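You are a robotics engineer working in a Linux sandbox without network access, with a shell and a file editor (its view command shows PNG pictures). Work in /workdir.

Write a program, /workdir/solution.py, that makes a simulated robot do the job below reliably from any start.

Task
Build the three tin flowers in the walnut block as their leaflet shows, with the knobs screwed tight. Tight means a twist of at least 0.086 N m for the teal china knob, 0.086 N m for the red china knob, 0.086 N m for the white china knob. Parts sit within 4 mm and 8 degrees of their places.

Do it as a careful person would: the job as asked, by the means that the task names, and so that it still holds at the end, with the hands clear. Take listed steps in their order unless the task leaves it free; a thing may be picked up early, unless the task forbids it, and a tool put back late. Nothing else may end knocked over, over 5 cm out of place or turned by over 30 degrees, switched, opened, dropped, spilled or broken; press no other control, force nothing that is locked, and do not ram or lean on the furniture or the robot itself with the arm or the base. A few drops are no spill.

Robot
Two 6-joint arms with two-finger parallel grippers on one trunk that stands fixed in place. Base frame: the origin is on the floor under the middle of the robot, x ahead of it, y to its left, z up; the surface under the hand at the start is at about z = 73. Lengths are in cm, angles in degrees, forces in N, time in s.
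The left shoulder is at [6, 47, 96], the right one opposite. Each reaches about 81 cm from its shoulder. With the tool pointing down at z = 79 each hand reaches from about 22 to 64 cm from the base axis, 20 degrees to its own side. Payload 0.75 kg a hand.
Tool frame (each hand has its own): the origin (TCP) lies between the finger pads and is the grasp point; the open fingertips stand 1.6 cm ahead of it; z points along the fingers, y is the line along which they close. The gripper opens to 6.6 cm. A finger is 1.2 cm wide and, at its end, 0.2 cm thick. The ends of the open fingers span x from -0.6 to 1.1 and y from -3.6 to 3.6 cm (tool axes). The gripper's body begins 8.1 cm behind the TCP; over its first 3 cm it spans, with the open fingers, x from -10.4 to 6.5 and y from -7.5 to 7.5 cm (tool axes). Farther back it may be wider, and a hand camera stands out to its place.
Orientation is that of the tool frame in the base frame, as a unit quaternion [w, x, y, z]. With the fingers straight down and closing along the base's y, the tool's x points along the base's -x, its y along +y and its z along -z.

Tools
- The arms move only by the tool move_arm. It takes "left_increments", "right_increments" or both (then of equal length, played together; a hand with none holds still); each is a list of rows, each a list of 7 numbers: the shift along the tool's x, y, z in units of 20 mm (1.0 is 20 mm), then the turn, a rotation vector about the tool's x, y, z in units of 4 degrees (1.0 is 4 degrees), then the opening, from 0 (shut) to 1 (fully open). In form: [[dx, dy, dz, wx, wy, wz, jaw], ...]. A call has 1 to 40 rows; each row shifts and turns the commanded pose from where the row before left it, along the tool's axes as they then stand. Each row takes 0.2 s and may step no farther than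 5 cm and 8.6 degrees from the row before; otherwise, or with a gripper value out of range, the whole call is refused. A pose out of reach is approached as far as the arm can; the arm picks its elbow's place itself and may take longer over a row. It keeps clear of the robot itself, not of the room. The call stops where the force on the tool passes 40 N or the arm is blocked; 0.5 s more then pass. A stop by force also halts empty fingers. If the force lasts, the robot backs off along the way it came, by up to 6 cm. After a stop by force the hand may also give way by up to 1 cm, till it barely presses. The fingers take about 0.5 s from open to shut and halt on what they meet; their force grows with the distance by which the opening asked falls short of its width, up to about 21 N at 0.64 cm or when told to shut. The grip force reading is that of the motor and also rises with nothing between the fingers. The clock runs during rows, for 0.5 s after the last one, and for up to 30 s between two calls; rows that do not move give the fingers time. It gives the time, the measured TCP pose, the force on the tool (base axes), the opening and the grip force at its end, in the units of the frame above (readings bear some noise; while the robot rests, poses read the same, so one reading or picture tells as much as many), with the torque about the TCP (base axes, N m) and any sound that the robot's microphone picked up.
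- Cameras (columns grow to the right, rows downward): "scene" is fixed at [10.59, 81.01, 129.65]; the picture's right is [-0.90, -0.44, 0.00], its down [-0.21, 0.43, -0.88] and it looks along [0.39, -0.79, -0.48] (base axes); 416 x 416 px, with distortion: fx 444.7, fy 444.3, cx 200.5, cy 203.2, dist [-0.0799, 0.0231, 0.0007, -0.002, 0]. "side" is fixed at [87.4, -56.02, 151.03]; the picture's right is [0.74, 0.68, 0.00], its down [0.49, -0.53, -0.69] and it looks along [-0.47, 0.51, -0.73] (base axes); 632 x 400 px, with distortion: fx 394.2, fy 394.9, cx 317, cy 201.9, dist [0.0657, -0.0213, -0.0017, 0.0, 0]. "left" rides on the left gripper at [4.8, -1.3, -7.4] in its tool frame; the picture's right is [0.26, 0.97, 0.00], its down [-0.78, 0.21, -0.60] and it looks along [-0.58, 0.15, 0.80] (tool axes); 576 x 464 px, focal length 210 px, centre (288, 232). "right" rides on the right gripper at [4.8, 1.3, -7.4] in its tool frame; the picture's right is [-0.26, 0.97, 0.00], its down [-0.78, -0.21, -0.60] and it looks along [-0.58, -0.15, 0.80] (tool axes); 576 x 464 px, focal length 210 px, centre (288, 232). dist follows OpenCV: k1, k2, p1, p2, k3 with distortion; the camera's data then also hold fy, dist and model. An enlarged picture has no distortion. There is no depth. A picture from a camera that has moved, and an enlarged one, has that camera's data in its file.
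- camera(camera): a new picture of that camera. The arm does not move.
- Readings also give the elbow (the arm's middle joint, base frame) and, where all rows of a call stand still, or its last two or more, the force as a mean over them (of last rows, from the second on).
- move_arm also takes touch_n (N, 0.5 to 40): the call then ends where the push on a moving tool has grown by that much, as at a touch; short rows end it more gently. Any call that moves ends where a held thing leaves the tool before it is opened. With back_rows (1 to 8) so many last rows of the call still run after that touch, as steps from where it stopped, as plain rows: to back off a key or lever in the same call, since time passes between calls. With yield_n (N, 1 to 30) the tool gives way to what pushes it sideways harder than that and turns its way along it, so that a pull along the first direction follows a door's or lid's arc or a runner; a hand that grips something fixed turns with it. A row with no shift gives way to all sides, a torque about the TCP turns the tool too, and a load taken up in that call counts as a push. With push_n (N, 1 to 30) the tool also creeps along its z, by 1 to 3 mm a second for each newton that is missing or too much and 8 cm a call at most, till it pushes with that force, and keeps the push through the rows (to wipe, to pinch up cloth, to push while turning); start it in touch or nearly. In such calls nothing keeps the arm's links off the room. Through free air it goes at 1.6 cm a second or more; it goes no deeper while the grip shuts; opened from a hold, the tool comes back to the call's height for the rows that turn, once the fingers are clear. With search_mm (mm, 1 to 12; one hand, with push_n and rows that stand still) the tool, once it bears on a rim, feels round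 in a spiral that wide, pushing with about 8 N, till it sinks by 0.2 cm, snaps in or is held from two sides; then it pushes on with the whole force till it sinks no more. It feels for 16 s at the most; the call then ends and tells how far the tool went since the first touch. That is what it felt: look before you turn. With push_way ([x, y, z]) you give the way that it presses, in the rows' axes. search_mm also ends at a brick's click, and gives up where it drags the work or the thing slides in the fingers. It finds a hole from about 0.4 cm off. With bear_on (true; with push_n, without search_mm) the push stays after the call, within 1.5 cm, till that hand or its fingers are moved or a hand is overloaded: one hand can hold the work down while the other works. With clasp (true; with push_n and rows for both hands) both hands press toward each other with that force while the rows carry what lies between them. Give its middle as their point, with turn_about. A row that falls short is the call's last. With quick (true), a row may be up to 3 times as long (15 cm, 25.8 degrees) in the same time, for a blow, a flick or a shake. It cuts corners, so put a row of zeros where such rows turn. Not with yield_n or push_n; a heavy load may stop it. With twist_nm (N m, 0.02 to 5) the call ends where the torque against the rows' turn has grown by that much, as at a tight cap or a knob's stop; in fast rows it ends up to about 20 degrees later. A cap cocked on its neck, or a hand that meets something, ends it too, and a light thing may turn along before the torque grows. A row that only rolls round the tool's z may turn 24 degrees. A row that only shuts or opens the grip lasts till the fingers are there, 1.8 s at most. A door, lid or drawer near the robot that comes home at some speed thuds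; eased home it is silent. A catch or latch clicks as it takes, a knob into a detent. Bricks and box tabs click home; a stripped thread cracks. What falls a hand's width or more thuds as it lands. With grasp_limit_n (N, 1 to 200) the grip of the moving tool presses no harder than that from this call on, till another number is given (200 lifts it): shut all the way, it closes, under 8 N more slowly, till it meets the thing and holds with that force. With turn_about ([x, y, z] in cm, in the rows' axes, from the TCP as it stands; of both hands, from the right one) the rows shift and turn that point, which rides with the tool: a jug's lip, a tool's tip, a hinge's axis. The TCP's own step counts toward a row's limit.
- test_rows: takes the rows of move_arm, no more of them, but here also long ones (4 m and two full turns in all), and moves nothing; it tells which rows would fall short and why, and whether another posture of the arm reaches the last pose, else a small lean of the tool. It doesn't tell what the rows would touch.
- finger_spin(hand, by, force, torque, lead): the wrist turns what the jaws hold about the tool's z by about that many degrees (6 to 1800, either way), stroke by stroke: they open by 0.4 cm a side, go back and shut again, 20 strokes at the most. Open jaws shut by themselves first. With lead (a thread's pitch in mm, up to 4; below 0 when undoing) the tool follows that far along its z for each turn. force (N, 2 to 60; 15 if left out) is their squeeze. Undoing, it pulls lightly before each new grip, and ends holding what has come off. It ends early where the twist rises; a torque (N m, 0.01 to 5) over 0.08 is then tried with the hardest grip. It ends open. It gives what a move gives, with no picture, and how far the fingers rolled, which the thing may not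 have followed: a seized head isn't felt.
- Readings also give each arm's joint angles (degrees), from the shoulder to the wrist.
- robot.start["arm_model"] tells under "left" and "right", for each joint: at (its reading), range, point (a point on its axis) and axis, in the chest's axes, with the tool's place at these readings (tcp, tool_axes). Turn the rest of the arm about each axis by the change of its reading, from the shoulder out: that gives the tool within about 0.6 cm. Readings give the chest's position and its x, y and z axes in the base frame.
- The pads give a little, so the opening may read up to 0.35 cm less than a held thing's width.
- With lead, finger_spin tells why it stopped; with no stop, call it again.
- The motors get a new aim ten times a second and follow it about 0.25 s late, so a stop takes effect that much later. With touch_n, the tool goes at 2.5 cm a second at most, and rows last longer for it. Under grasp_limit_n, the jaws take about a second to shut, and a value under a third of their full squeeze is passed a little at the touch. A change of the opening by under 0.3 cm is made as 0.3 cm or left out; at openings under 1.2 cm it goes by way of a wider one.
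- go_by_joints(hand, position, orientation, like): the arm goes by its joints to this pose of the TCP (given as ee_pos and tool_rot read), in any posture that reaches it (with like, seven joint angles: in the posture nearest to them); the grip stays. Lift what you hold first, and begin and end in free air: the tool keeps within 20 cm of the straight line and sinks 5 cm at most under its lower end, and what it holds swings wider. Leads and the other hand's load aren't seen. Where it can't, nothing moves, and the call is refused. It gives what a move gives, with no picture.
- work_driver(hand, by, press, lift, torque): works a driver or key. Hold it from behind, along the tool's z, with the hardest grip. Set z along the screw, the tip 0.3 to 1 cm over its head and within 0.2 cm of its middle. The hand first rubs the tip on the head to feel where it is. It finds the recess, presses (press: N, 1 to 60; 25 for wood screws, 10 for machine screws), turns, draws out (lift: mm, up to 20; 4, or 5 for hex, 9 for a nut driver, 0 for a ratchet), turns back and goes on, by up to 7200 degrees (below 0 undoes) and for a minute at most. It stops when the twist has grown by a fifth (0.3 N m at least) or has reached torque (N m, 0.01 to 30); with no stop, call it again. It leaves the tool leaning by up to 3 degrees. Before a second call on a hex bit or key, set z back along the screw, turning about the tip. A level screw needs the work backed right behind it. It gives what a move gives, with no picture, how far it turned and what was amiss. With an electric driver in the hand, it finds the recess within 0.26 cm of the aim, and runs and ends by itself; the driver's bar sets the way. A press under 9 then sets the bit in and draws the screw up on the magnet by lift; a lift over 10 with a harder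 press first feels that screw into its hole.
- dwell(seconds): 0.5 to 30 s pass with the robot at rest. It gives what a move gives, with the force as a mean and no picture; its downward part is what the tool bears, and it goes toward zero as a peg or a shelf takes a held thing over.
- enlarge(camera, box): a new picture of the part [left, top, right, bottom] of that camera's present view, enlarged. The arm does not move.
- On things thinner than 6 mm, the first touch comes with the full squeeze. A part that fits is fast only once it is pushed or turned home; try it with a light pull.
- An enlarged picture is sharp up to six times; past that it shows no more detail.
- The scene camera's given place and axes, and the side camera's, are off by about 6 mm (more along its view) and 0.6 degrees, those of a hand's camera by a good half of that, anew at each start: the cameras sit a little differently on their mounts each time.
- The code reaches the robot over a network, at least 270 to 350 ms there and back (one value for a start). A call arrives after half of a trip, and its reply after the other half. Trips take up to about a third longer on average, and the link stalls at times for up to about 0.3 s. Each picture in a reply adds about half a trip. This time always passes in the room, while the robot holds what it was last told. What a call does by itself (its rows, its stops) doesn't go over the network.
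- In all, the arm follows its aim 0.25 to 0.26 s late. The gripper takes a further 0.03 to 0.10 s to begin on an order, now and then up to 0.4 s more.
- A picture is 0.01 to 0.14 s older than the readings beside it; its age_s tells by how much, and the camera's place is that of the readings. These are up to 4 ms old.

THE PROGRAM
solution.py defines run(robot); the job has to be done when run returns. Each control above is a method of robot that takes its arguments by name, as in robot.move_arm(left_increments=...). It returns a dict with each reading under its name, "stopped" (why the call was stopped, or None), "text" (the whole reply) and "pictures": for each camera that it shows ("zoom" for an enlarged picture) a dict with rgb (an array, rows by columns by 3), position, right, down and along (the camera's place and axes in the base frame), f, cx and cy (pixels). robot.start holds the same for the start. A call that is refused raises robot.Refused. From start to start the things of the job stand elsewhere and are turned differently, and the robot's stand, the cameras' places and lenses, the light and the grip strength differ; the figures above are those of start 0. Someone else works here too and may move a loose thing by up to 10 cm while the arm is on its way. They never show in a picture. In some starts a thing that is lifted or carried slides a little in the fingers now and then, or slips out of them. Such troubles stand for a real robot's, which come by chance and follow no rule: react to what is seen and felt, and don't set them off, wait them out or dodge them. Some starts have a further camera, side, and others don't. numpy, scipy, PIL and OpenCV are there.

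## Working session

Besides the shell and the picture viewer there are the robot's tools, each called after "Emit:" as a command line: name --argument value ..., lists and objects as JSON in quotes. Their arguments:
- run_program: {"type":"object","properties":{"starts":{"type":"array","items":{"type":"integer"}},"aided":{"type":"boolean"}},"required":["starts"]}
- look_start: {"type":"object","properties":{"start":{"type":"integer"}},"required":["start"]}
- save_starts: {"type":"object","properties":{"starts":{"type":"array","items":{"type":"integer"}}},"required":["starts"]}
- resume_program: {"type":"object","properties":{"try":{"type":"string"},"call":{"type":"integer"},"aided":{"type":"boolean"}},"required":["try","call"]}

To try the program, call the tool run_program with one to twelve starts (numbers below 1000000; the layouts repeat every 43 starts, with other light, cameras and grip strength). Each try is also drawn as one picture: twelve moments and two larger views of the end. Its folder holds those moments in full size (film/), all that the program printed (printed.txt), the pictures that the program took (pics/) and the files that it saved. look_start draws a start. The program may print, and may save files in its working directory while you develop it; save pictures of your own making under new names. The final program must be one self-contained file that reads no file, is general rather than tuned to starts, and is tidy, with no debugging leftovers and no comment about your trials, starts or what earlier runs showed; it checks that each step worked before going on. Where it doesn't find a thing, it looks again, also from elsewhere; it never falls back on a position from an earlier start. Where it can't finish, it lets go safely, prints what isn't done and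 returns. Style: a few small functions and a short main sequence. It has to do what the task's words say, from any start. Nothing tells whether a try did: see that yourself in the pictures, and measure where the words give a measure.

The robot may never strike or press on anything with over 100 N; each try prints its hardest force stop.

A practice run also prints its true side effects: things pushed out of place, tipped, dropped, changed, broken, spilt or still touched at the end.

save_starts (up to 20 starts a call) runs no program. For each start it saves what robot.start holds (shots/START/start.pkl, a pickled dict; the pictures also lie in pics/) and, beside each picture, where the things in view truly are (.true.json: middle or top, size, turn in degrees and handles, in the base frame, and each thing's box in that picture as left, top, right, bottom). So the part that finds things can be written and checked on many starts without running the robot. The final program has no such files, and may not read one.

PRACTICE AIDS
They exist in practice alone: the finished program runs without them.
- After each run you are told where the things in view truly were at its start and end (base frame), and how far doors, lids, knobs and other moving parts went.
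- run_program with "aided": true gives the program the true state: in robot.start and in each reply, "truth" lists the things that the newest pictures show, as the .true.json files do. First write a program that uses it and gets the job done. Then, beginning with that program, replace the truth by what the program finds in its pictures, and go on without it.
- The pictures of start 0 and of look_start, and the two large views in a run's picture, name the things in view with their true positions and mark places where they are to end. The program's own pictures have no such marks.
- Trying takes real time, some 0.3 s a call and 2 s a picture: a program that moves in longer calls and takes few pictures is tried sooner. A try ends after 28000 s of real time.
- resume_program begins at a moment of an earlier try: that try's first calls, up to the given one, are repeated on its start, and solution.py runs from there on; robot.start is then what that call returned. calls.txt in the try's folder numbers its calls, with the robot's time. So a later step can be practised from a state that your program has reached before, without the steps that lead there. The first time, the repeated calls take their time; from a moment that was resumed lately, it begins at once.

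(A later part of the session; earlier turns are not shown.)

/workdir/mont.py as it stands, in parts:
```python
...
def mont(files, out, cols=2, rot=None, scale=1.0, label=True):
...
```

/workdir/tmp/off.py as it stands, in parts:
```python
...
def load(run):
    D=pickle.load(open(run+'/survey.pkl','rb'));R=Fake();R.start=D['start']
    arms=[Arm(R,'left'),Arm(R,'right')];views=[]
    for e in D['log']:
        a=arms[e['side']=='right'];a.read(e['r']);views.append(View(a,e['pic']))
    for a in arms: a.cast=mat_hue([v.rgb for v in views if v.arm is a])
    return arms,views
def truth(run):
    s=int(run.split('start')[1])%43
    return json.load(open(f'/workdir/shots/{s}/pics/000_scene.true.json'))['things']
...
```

```bash
cd /workdir && cat exp/common.py exp/drag.py exp/stems.py exp/thread.py
```

```text
import pickle
np.set_printoptions(precision=2,suppress=True,linewidth=200)
SURVEY=[(30,15,104,0,0),(42,14,101,-45,8),(46,24,99,10,12),(44,36,103,60,-5),(30,36,98,-20,-5),(40,32,103,-150,-5),(38,26,97,-90,12),(34,16,95,-50,-15),(44,8,96,-10,20)]
LOG={};MORE={}
def keep(name,v):
    LOG[name]=dict(rgb=v.rgb,pose=v.pose,tool=v.tool,focal=v.focal,centre=v.centre,width=v.width,cast=v.arm.cast,side=v.arm.side);pickle.dump(LOG,open('views.pkl','wb'));return v
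def park(arm): arm.follow(arm.sweep(arm.joints,arm.solve(frame([26,arm.sign*42,104],pointing(0)))))
def save(arms,mat,**more):
    pickle.dump(dict(mat=mat,more=more,arms=[{k:x for k,x in a.__dict__.items() if k not in('robot','reply','full')} for a in arms],full=[{k:x for k,x in a.full.__dict__.items() if k not in('arm','tones')} for a in arms]),open('calib.pkl','wb'))
def setup(robot):
    arms=[Arm(robot,'left'),Arm(robot,'right')];views=[]
    for arm in arms:
        s=arm.sign
        for x,y,z,h,l in SURVEY:
            arm.follow(arm.sweep(arm.joints,arm.solve(frame([x,s*y,z],pointing(s*h,l)))));views.append(snap(arm))
        arm.cast=mat_hue([v.rgb for v in views[-9:]]);park(arm)
    mat=calibrate(arms,views)
    save(arms,mat)
    return arms,mat
def restore(robot,run):
    D=pickle.load(open(f'/workdir/runs/{run}/calib.pkl','rb'));arms=[]
    for d,f in zip(D['arms'],D['full']):
        a=Arm.__new__(Arm);a.__dict__.update(d);a.robot=robot;a.read(robot.start);a.full=View.__new__(View);a.full.__dict__.update(f,arm=a);arms.append(a)
    MORE.update(D.get('more',{}));return arms,D['mat']
def true_things(start,mat):
    import json
    T=json.load(open(f'/workdir/shots/{start}/pics/000_scene.true.json'))['things']
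    t=[t for t in T if t['name']=='tall stem'][0]
    G=mat@frame([12,24.5,0])@inverse(frame([*t['centre'][:2],MAT_Z],yawed(t['yaw']+90)))
    return [(t['name'],G@frame([*t['centre'][:2],t['foot_top_z'][0]],yawed(t['yaw']))) for t in T]
def go(arm,pose,z=97):
    def pull(p):
        for i in range(20):
            if arm.solve(p)[2]>31: break
            p=shifted(p,unit((arm.shoulder-p[:3,3])*[1,1,0])*.5)
        return p
    if arm.pose[2,3]<z-1: arm.line(pull(shifted(arm.pose,UP*(z-arm.pose[2,3]))))
    top=pull(shifted(pose,UP*max(0,z-pose[2,3])));q=arm.solve(top);assert min(arm.slack(q),arm.slack(arm.solve(pose)))>-3,(q,pose)
    arm.follow(arm.sweep(arm.joints,q))
    if length(top[:3,3]-pose[:3,3])>.1: arm.line(pose)
def state(arm,tag=''):
    r=arm.reply;s=arm.side;print(tag,'pos',arm.pose[:3,3],'w',arm.width,'grip',r[s+'_finger_force'],'F',r[s+'_force'],'M',r[s+'_torque'],r['stopped'] or '',flush=True)
def grab(arm,shape,P,height,head,lean=0,width=6.6,name='x',low=0):
    R=pointing(head,lean);g=frame(P[:3,3]+UP*height-R@[.27,0,1.2],R)
    arm.jaw=width/6.6;go(arm,shifted(g,UP*4))
    v=keep(name+'_near',zoom(arm,apply(P,shape.skin),.8));P,q=fit(shape,P,[v],[.3,.3,.02,.5,.5,8]);print(name,'fit',P[:3,3],heading_of(P[:3,0]),q)
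    g=frame(P[:3,3]+UP*height-R@[.27,0,1.2],R);arm.line(shifted(g,UP*1.5));arm.line(g);arm.settle(g,[0,0,1]);state(arm,'at');print(' miss',arm.pose[:3,3]-g[:3,3]);arm.grip(0);arm.grip(0);state(arm,'shut');rel=inverse(arm.pose)@P
    arm.line(shifted(g,UP*4));v=keep(name+'_held',zoom(arm,apply(arm.pose@rel,shape.skin),.8))
    Q,q=fit(shape,arm.pose@rel,[v],[.15,.1,.1,1.5,2,5],arm.pose@frame([.27,0,1.2]));D=inverse(arm.pose@rel)@Q;print(name,'held',q,D[:3,3],turn_of(D[:3,:3]))
    return inverse(arm.pose)@Q
def move(arm,shape,P,h,head,w,to,name):
    rel=grab(arm,shape,P,h,head,0,w,name)
    g=frame([*to,MAT_Z+.05])@frame(rotation=(arm.pose@rel)[:3,:3])@inverse(rel);go(arm,g,85);arm.grip(w);arm.line(shifted(g,UP*10))
def run(robot):
    arms,mat=restore(robot,'011_start3');T=true_things(3,mat);L,R=arms;B=T[0][1];LOG['B']=B
    move(R,PINION,T[5][1],.9,50,3.2,(33,-24),'pinion');move(R,KNOB,T[15][1],1.2,50,4,(40,-28),'knob');park(R)
    move(L,SLEEVE,T[12][1],1.6,33,3,(33,22),'sleeve')
    tip=np.array([.27,0,1.67]);rel=frame([-3.6,0,3.8],pointing(90,20))@frame(-tip);L.jaw=1
    go(L,shifted(B@rel,UP*4),90);v=keep('blockn',zoom(L,apply(B,[[-9,0,3.8],[2,0,3.8]]),2));B,q=fit(BLOCK,B,[v],[.3,.3,.02,.1,.1,1]);print('block',B[:3,3],heading_of(B[:3,0]),q)
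    g=B@rel;L.line(shifted(g,UP*.8));L.settle(shifted(g,UP*.8),tip)
    L.line(shifted(g,UP*-.6),step=.3,free=False);state(L,'in');print('  tip',apply(inverse(g)@L.pose,tip)-tip);L.grip(0);state(L,'shut')
    keep('in',zoom(L,apply(B,[[-9,0,3.8],[2,0,3.8]]),2));last=B
    for goal in (frame([42,0,MAT_Z],yawed(-50)),frame([33,0,MAT_Z],yawed(-90))):
        path=between(last,goal,.8,2);L.follow(L.solve(shifted(path@rel,UP*-.5)),free=False);last=goal;state(L,'drag');E=L.pose@inverse(rel);print('  block',E[:3,3],heading_of(E[:3,0]))
    L.grip(6.6);L.line(shifted(L.pose,UP*7));v=keep('end',zoom(L,apply(last,BLOCK.skin),0));B,q=fit(BLOCK,last,[v],[.5,.5,.02,.1,.1,3]);print('block',B[:3,3],heading_of(B[:3,0]),q)
    park(L);save(arms,mat,B=B)
TIP=np.array([.27,0,1.2])
def run(robot):
    arms,mat=restore(robot,'014_start3');T=true_things(3,mat);L,R=arms;B=MORE['B'];S={}
    for name,shape,k,hx,head,lean,deep in(('short',SHORT_STEM,11,7.2,0,20,2.5),('middle',MIDDLE_STEM,1,-7.2,0,10,2.5),('tall',TALL_STEM,6,0,-45,10,2.5)):
        rel=grab(L,shape,T[k][1],shape.height-deep,head,lean,2.5,name)
        L.line(shifted(L.pose,UP*5));goal=B@frame([hx,0,.6]);hover=shifted(goal,UP*(3.2+1.2))
        go(L,hover@inverse(rel),min(L.pose[2,3],hover[2,3]+shape.height+5))
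        for attempt in range(3):
            pts=np.r_[apply(L.pose@rel,shape.skin),apply(goal,[[0,0,3.2]])]
            v=keep(f'{name}_hover{attempt}',zoom(L,pts,1.5));Q,q=fit(shape,L.pose@rel,[v],[.1,.05,.05,1,1.5,3],L.pose@frame(TIP));D=inverse(L.pose@rel)@Q;rel=inverse(L.pose)@Q
            B2,q2=fit(BLOCK,B,[v],[.15,.15,.01,.01,.01,1],others=[(shape,Q)]);goal=B2@frame([hx,0,.6]);print(' held',q,D[:3,3],turn_of(D[:3,:3]),'block',q2,(goal[:3,3]-apply(B,[hx,0,.6])));B=B2
            g=shifted(goal,UP*3.2)@inverse(rel);foot=rel[:3,3]
            L.line(shifted(g,UP*.4));L.settle(shifted(g,UP*.4),foot);print('  above',apply(L.pose,foot)-apply(g,foot))
            L.line(shifted(g,UP*-.8),step=.3,free=False);state(L,'in');e=apply(L.pose,foot)-apply(g,foot);print('  foot',e)
            if e[2]<-.45: break
            L.line(shifted(g,UP*1.2))
        L.line(shifted(g,UP*-3.5),step=.5,free=False);state(L,'home');print('  foot',apply(L.pose,foot)-apply(g,foot))
        L.grip(2.5);L.line(shifted(L.pose,UP*(deep+2)));v=keep(name+'_done',zoom(L,apply(goal,shape.skin),1.5));Q,q=fit(shape,goal,[v],[.05,.05,.2,1,1,2],shifted(goal,UP*2),[(BLOCK,B)]);D=inverse(goal)@Q;print(' done',q,D[:3,3],turn_of(D[:3,:3]));S[name]=Q
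    go(L,shifted(L.pose,UP*3));park(L);save(arms,mat,B=B,S=S)
TIP=np.array([.27,0,1.2])
def thread(arm,name,shape,rel,stem,P,stack,z,yaw,down,width):
    goal=P@frame([0,0,z],yawed(yaw));top=stem.height-z
    g=shifted(goal,P[:3,2]*top)@inverse(rel);fw=-unit(g[:3,0]*[1,1,0])
    stand=shifted(g,UP*3.5+fw*(3.5+8*g[2,0]));go(arm,stand,max(stand[2,3],96))
    v=keep(name+'_stand',zoom(arm,np.r_[apply(arm.pose@rel,shape.skin),apply(P,[[0,0,stem.height],[0,0,z]])],.8))
    Q,q=fit(shape,arm.pose@rel,[v],[.1,.05,.05,1,1.5,3],arm.pose@frame(TIP));D=inverse(arm.pose@rel)@Q;rel=inverse(arm.pose)@Q
    P2,q2=fit(stem,P,[v],[.05,.05,.01,1,1,1],shifted(P,UP),[(shape,Q),(BLOCK,MORE['B'])]+stack);print(name,'held',round(q,2),D[:3,3],turn_of(D[:3,:3]),'tip',round(q2,2),apply(P2,[0,0,stem.height])-apply(P,[0,0,stem.height]));P=P2
    LOG[name+'_stand']['fits']=(Q,P)
    goal=P@frame([0,0,z],yawed(yaw));g=shifted(goal,P[:3,2]*top)@inverse(rel);foot=rel[:3,3];arm.line(shifted(g,UP*1.5))
    for attempt in range(3):
        arm.line(shifted(g,UP*.5));arm.settle(shifted(g,UP*.5),foot);a=apply(arm.pose,foot)-apply(g,foot)
        arm.line(shifted(g,UP*-.8),step=.3,free=False);e=apply(arm.pose,foot)-apply(g,foot);print('  above',a,'in',e,arm.reply[arm.side+'_force'])
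        if e[2]<-.45: break
        arm.line(shifted(g,UP*1.2))
    down=min(down,top+.1);arm.line(shifted(g,-P[:3,2]*down),step=.6,free=False);print('  home',down,apply(arm.pose,foot)-apply(g,foot),arm.reply[arm.side+'_force'],arm.width)
    arm.grip(width);arm.line(shifted(g,UP*3));v=keep(name+'_done',zoom(arm,apply(goal,shape.skin),1.5));Q,q=fit(shape,goal,[v],[.1,.1,.2,1,1,8],None,[(stem,P)]);D=inverse(goal)@Q;print('  done',round(q,2),D[:3,3],turn_of(D[:3,:3]),flush=True)
    stack.append((shape,Q));return P
def run(robot):
    arms,mat=restore(robot,'015_start3');T=true_things(3,mat);L,R=arms;B=MORE['B']
    stems=dict(short=SHORT_STEM,middle=MIDDLE_STEM,tall=TALL_STEM);S=dict(short=B@frame([7.2,0,1.6]),middle=B@frame([-7.2,0,1.6]),tall=B@frame([0,0,1.6]));K={k:[] for k in S}
    for n,P,yaw,lean,down in(('short',frame([33.1,22,MAT_Z],yawed(33)),30,30,1.5),('middle',T[7][1]@frame(rotation=yawed(180)),25,5,5),('tall',T[2][1]@frame(rotation=yawed(180)),-20,25,8)):
        rel=grab(L,SLEEVE,P,1.6,heading_of(P[:3,0]),lean,3,'sleeve_'+n);S[n]=thread(L,'sleeve_'+n,SLEEVE,rel,stems[n],S[n],K[n],3.2,yaw,down,2.6)
    for n,sh,P,h in(('middle',SHORT_SPINDLE,T[3][1],2.4),('tall',LONG_SPINDLE,T[8][1],5.6)):
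        P=frame(P[:3,3],yawed(0));rel=grab(L,sh,P,h,-10,20,3.2,'spindle_'+n);rel=rel@frame(rotation=yawed(-heading_of((L.pose@rel)[:3,0])));S[n]=thread(L,'spindle_'+n,sh,rel,stems[n],S[n],K[n],5.4,50,9,3)
    park(L);Z=dict(short=5.4,middle=8.6,tall=11.8)
    for n,k,lean,hd in(('short',13,10,25),('middle',4,30,29),('tall',9,20,28)):
        rel=grab(R,TIN,T[k][1],.9,hd,lean,6.6,'tin_'+n);d=heading_of((R.pose@rel)[:3,0])-hd+87+(60 if n=='middle' else 50);S[n]=thread(R,'tin_'+n,TIN,rel,stems[n],S[n],K[n],Z[n],round(d/30)*30,9,6.6)
    for n,P,lean,hd in(('short',frame([33,-24,MAT_Z],yawed(-160)),10,25),('middle',T[10][1]@frame(rotation=yawed(8)),30,29),('tall',T[14][1]@frame(rotation=yawed(8)),20,28)):
        rel=grab(R,PINION,P,1,hd,lean,3,'pinion_'+n);d=heading_of((R.pose@rel)[:3,0])-hd+87+(60 if n=='middle' else 50);S[n]=thread(R,'pinion_'+n,PINION,rel,stems[n],S[n],K[n],Z[n]+.2,round(d/30)*30,9,2.3)
    go(R,shifted(R.pose,UP*2));park(R);save(arms,mat,B=B,S=S,K={n:[p for s,p in K[n]] for n in K})
```

```bash
cd /workdir; cat exp/knob2.py; cat tmp/off.py tmp/rect.py mont.py
```

```text
def run(robot):
    arms,mat=restore(robot,'020_start3');L,R=arms;B=MORE['B'];P=MORE['P'];arm=R;tip=apply(P,[0,0,7.8]);roll=np.eye(6)[5];a0=arm.aim.copy()
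    O=frame(tip+[12,14,5],pointing(-130,50));q=L.solve(O);print(q);L.follow(L.sweep(L.joints,q))
    def look(n):
        v=keep(n,zoom(L,[tip],2.5));Q,q=max((fit(KNOB,P@frame([0,0,z],yawed(a)),[v],[.05,.05,.2,.5,.5,8],None,fingers_at(arm.pose,arm.width)) for z in(6.9,7.3) for a in(0,18)),key=lambda r:r[1]);return 'knob z %.2f q %.2f'%(apply(inverse(P),Q[:3,3])[2],q)
    print(look('start'));g=arm.pose
    for i in range(40):
        arm.grip(0);arm.send([a0+roll*a for a in(8,16,24,32,40,48,56,60,60,60)]);lag=arm.aim[5]-arm.joints[5]
        print(i,'lag %.2f'%lag,arm.reply['right_torque'][2],arm.width,arm.pose[:3,3]-g[:3,3],[l for l in arm.reply['text'].split('\n') if not l.startswith(('left','right','chest','t:'))],look(f's{i}') if i%5==4 else '',flush=True)
        if lag>2: break
        arm.grip(3.3);arm.send([a0])
    print(look('end'));save(arms,mat,B=B,P=P,a0=a0)
import sys,glob,pickle,json,time; sys.path.insert(0,'/workdir')
from mont import mont
for f in sorted(glob.glob('/workdir/src/[a-y]_*.py')): exec(compile(open(f).read(),f,'exec'))
np.set_printoptions(precision=2,suppress=True,linewidth=220,floatmode='fixed',sign=' ')
class Fake: pass
def load(run):
    D=pickle.load(open(run+'/survey.pkl','rb'));R=Fake();R.start=D['start']
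    arms=[Arm(R,'left'),Arm(R,'right')];views=[]
    for e in D['log']:
        a=arms[e['side']=='right'];a.read(e['r']);views.append(View(a,e['pic']))
    for a in arms: a.cast=mat_hue([v.rgb for v in views if v.arm is a])
    return arms,views
def truth(run):
    s=int(run.split('start')[1])%43
    return json.load(open(f'/workdir/shots/{s}/pics/000_scene.true.json'))['things']
def outline(im,mask,col=(255,0,0)):
    cs,_=cv2.findContours(mask.astype('u1'),cv2.RETR_LIST,cv2.CHAIN_APPROX_NONE);cv2.drawContours(im,cs,-1,col,1);return im
from off import *
def views(run):
    D=pickle.load(open(f'/workdir/runs/{run}/views.pkl','rb'));out={}
    for k,d in D.items():
        if isinstance(d,dict):
            v=View.__new__(View);v.__dict__.update(d);v.size=np.array(v.rgb.shape[1::-1]);v.arm=Fake();v.arm.cast=d['cast']
            v.fingers=v.cover(fingers_at(v.tool,v.width));v.tones=tones_of(v.rgb);out[k]=v
        else: out[k]=d
    return out
def rect(v,o,ex,ey,xr,yr,s=130,gain=1):
    X,Y=np.meshgrid(np.arange(xr[0],xr[1],1/s),np.arange(yr[1],yr[0],-1/s))
    im=sample(v.rgb,v.project(o+X[...,None]*ex+Y[...,None]*ey)).copy();im=np.clip(im*float(gain),0,255).astype('u1')
    g=im.copy()
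    for x in np.arange(np.ceil(xr[0]*2)/2,xr[1],.5):
        c=int(round((x-xr[0])*s));cv2.line(g,(c,0),(c,9999),(255,0,0) if x%1==0 else (255,255,0),1);cv2.putText(im,f'{x:g}',(c+2,12),0,.4,(255,0,255),1)
    for y in np.arange(np.ceil(yr[0]*2)/2,yr[1],.5):
        c=int(round((yr[1]-y)*s));cv2.line(g,(0,c),(9999,c),(255,0,0) if y%1==0 else (255,255,0),1);cv2.putText(im,f'{y:g}',(2,c-2),0,.4,(255,0,255),1)
    return cv2.addWeighted(im,.65,g,.35,0)
def side(V,name,i,xr,yr,s=130,gain=1,ex=None):
    v=V[f'{name}_side{i}'];P=v.holder@V[name+'_rel'];z=P[:3,2]
    e=unit(np.cross(z,v.pose[:3,3]-P[:3,3])) if ex is None else P[:3,ex]
    print(name,i,'eye',apply(inverse(P),v.pose[:3,3]))
    return rect(v,P[:3,3],e,z,xr,yr,s,gain)

def draw(v,items,text='',gain=1.3):
    im=np.clip(v.rgb*float(gain),0,255).astype('u1');outline(im,v.fingers,(0,120,255))
    for shape,pose,col in items:
        p=v.project(apply(pose,shape.edges(apply(inverse(pose),v.pose[:3,3]))[0]))
        for x,y in p: cv2.circle(im,(int(round(x*16)),int(round(y*16))),20,col,-1,cv2.LINE_AA,4)
    cv2.putText(im,text,(5,20),0,.7,(255,255,0),2);return im
import sys
from PIL import Image, ImageDraw
def mont(files, out, cols=2, rot=None, scale=1.0, label=True):
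    ims=[Image.open(f).convert('RGB') if isinstance(f,str) else Image.fromarray(f) for f in files]
    if rot: ims=[im.rotate(r,expand=True) for im,r in zip(ims,rot)]
    if scale!=1: ims=[im.resize((int(im.width*scale),int(im.height*scale)),Image.LANCZOS) for im in ims]
    w=max(i.width for i in ims);h=max(i.height for i in ims)
    rows=(len(ims)+cols-1)//cols
    M=Image.new('RGB',(w*cols,h*rows))
    for k,i in enumerate(ims):
        if label and isinstance(files[k],str):
            ImageDraw.Draw(i).text((3,3),'/'.join(files[k].split('/')[-3:])[-40:],fill=(255,255,0))
        M.paste(i,((k%cols)*w,(k//cols)*h))
    M.save(out)
if __name__=='__main__':
    mont(sys.argv[4:],sys.argv[1],int(sys.argv[2]),scale=float(sys.argv[3]))
```

View /workdir/start0/pics/000_side.png

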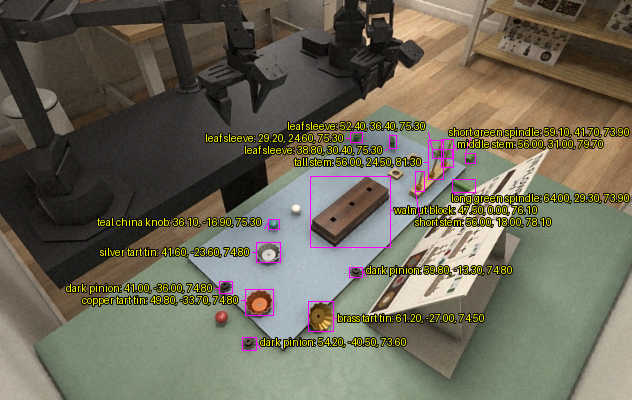

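```bash
cd /workdir && cat > tmp/s1.py <<'E'
from off import *
arms,views=load('/workdir/runs/010_start0')
mont([v.rgb for v in views[:9]],'/workdir/tmp/a.png',3,scale=1)
mont([v.rgb for v in views[9:]],'/workdir/tmp/b.png',3,scale=1)
for t in truth('010_start0'): print(t)
E
cd tmp && python3 s1.py
```

```text
{'name': 'walnut block', 'centre': [47.5, 0.0, 76.1], 'size': [22.4, 8.4, 3.8], 'yaw': -90.0, 'tilt': 0, 'foot_top_z': [74.2, 78.0], 'box': [169, 192, 241, 256]}
{'name': 'middle stem', 'centre': [56.0, 31.0, 79.7], 'size': [1.2, 1.2, 11.0], 'yaw': -90.0, 'tilt': 0, 'foot_top_z': [74.2, 85.2], 'box': [90, 245, 101, 289]}
{'name': 'leaf sleeve', 'centre': [29.2, 24.6, 75.3], 'size': [6.3, 1.6, 2.2], 'yaw': -87.0, 'tilt': 0, 'foot_top_z': [74.2, 76.4], 'box': [234, 299, 250, 322]}
{'name': 'short green spindle', 'centre': [59.1, 41.7, 73.9], 'size': [1.9, 1.9, 3.2], 'yaw': 1.0, 'tilt': 90, 'foot_top_z': [72.6, 75.3], 'box': [37, 315, 56, 334]}
{'name': 'copper tart tin', 'centre': [49.8, -33.7, 74.8], 'size': [5.6, 5.6, 1.3], 'yaw': -9.0, 'tilt': 0, 'foot_top_z': [74.2, 75.5], 'box': [239, 164, 258, 175]}
{'name': 'dark pinion', 'centre': [54.2, -40.5, 73.6], 'size': [2.7, 2.7, 1.2], 'yaw': 173.0, 'tilt': 0, 'foot_top_z': [73.0, 74.2], 'box': [239, 161, 247, 166]}
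{'name': 'tall stem', 'centre': [56.0, 24.5, 81.3], 'size': [1.2, 1.2, 14.3], 'yaw': -90.0, 'tilt': 0, 'foot_top_z': [74.2, 88.4], 'box': [110, 213, 121, 271]}
{'name': 'leaf sleeve', 'centre': [52.4, 36.4, 75.3], 'size': [6.3, 1.6, 2.2], 'yaw': 50.0, 'tilt': 0, 'foot_top_z': [74.2, 76.4], 'box': [77, 305, 112, 320]}
{'name': 'long green spindle', 'centre': [64.0, 29.3, 73.9], 'size': [1.9, 1.9, 6.4], 'yaw': 91.0, 'tilt': 90, 'foot_top_z': [72.8, 75.1], 'box': [57, 269, 87, 286]}
{'name': 'silver tart tin', 'centre': [41.6, -23.6, 74.8], 'size': [5.6, 5.6, 1.3], 'yaw': 162.0, 'tilt': 0, 'foot_top_z': [74.2, 75.5], 'box': [253, 183, 275, 195]}
{'name': 'dark pinion', 'centre': [41.0, -36.0, 74.8], 'size': [2.7, 2.7, 1.2], 'yaw': -178.0, 'tilt': 0, 'foot_top_z': [74.2, 75.4], 'box': [275, 170, 284, 177]}
{'name': 'short stem', 'centre': [56.0, 18.0, 78.1], 'size': [1.2, 1.2, 7.8], 'yaw': -90.0, 'tilt': 0, 'foot_top_z': [74.2, 82.0], 'box': [131, 226, 139, 253]}
{'name': 'leaf sleeve', 'centre': [38.8, 30.4, 75.3], 'size': [6.3, 1.6, 2.2], 'yaw': 129.0, 'tilt': 0, 'foot_top_z': [74.2, 76.4], 'box': [173, 302, 186, 326]}
{'name': 'brass tart tin', 'centre': [61.2, -27.0, 74.5], 'size': [5.6, 5.6, 1.3], 'yaw': -75.0, 'tilt': 37, 'foot_top_z': [71.9, 77.2], 'box': [196, 167, 209, 177]}
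{'name': 'dark pinion', 'centre': [59.8, -13.3, 74.8], 'size': [2.7, 2.7, 1.2], 'yaw': -109.0, 'tilt': 0, 'foot_top_z': [74.2, 75.4], 'box': [182, 188, 193, 195]}
{'name': 'teal china knob', 'centre': [36.1, -16.9, 75.3], 'size': [2.6, 2.6, 2.2], 'yaw': -12.0, 'tilt': 0, 'foot_top_z': [74.2, 76.4], 'box': [271, 198, 281, 208]}
```

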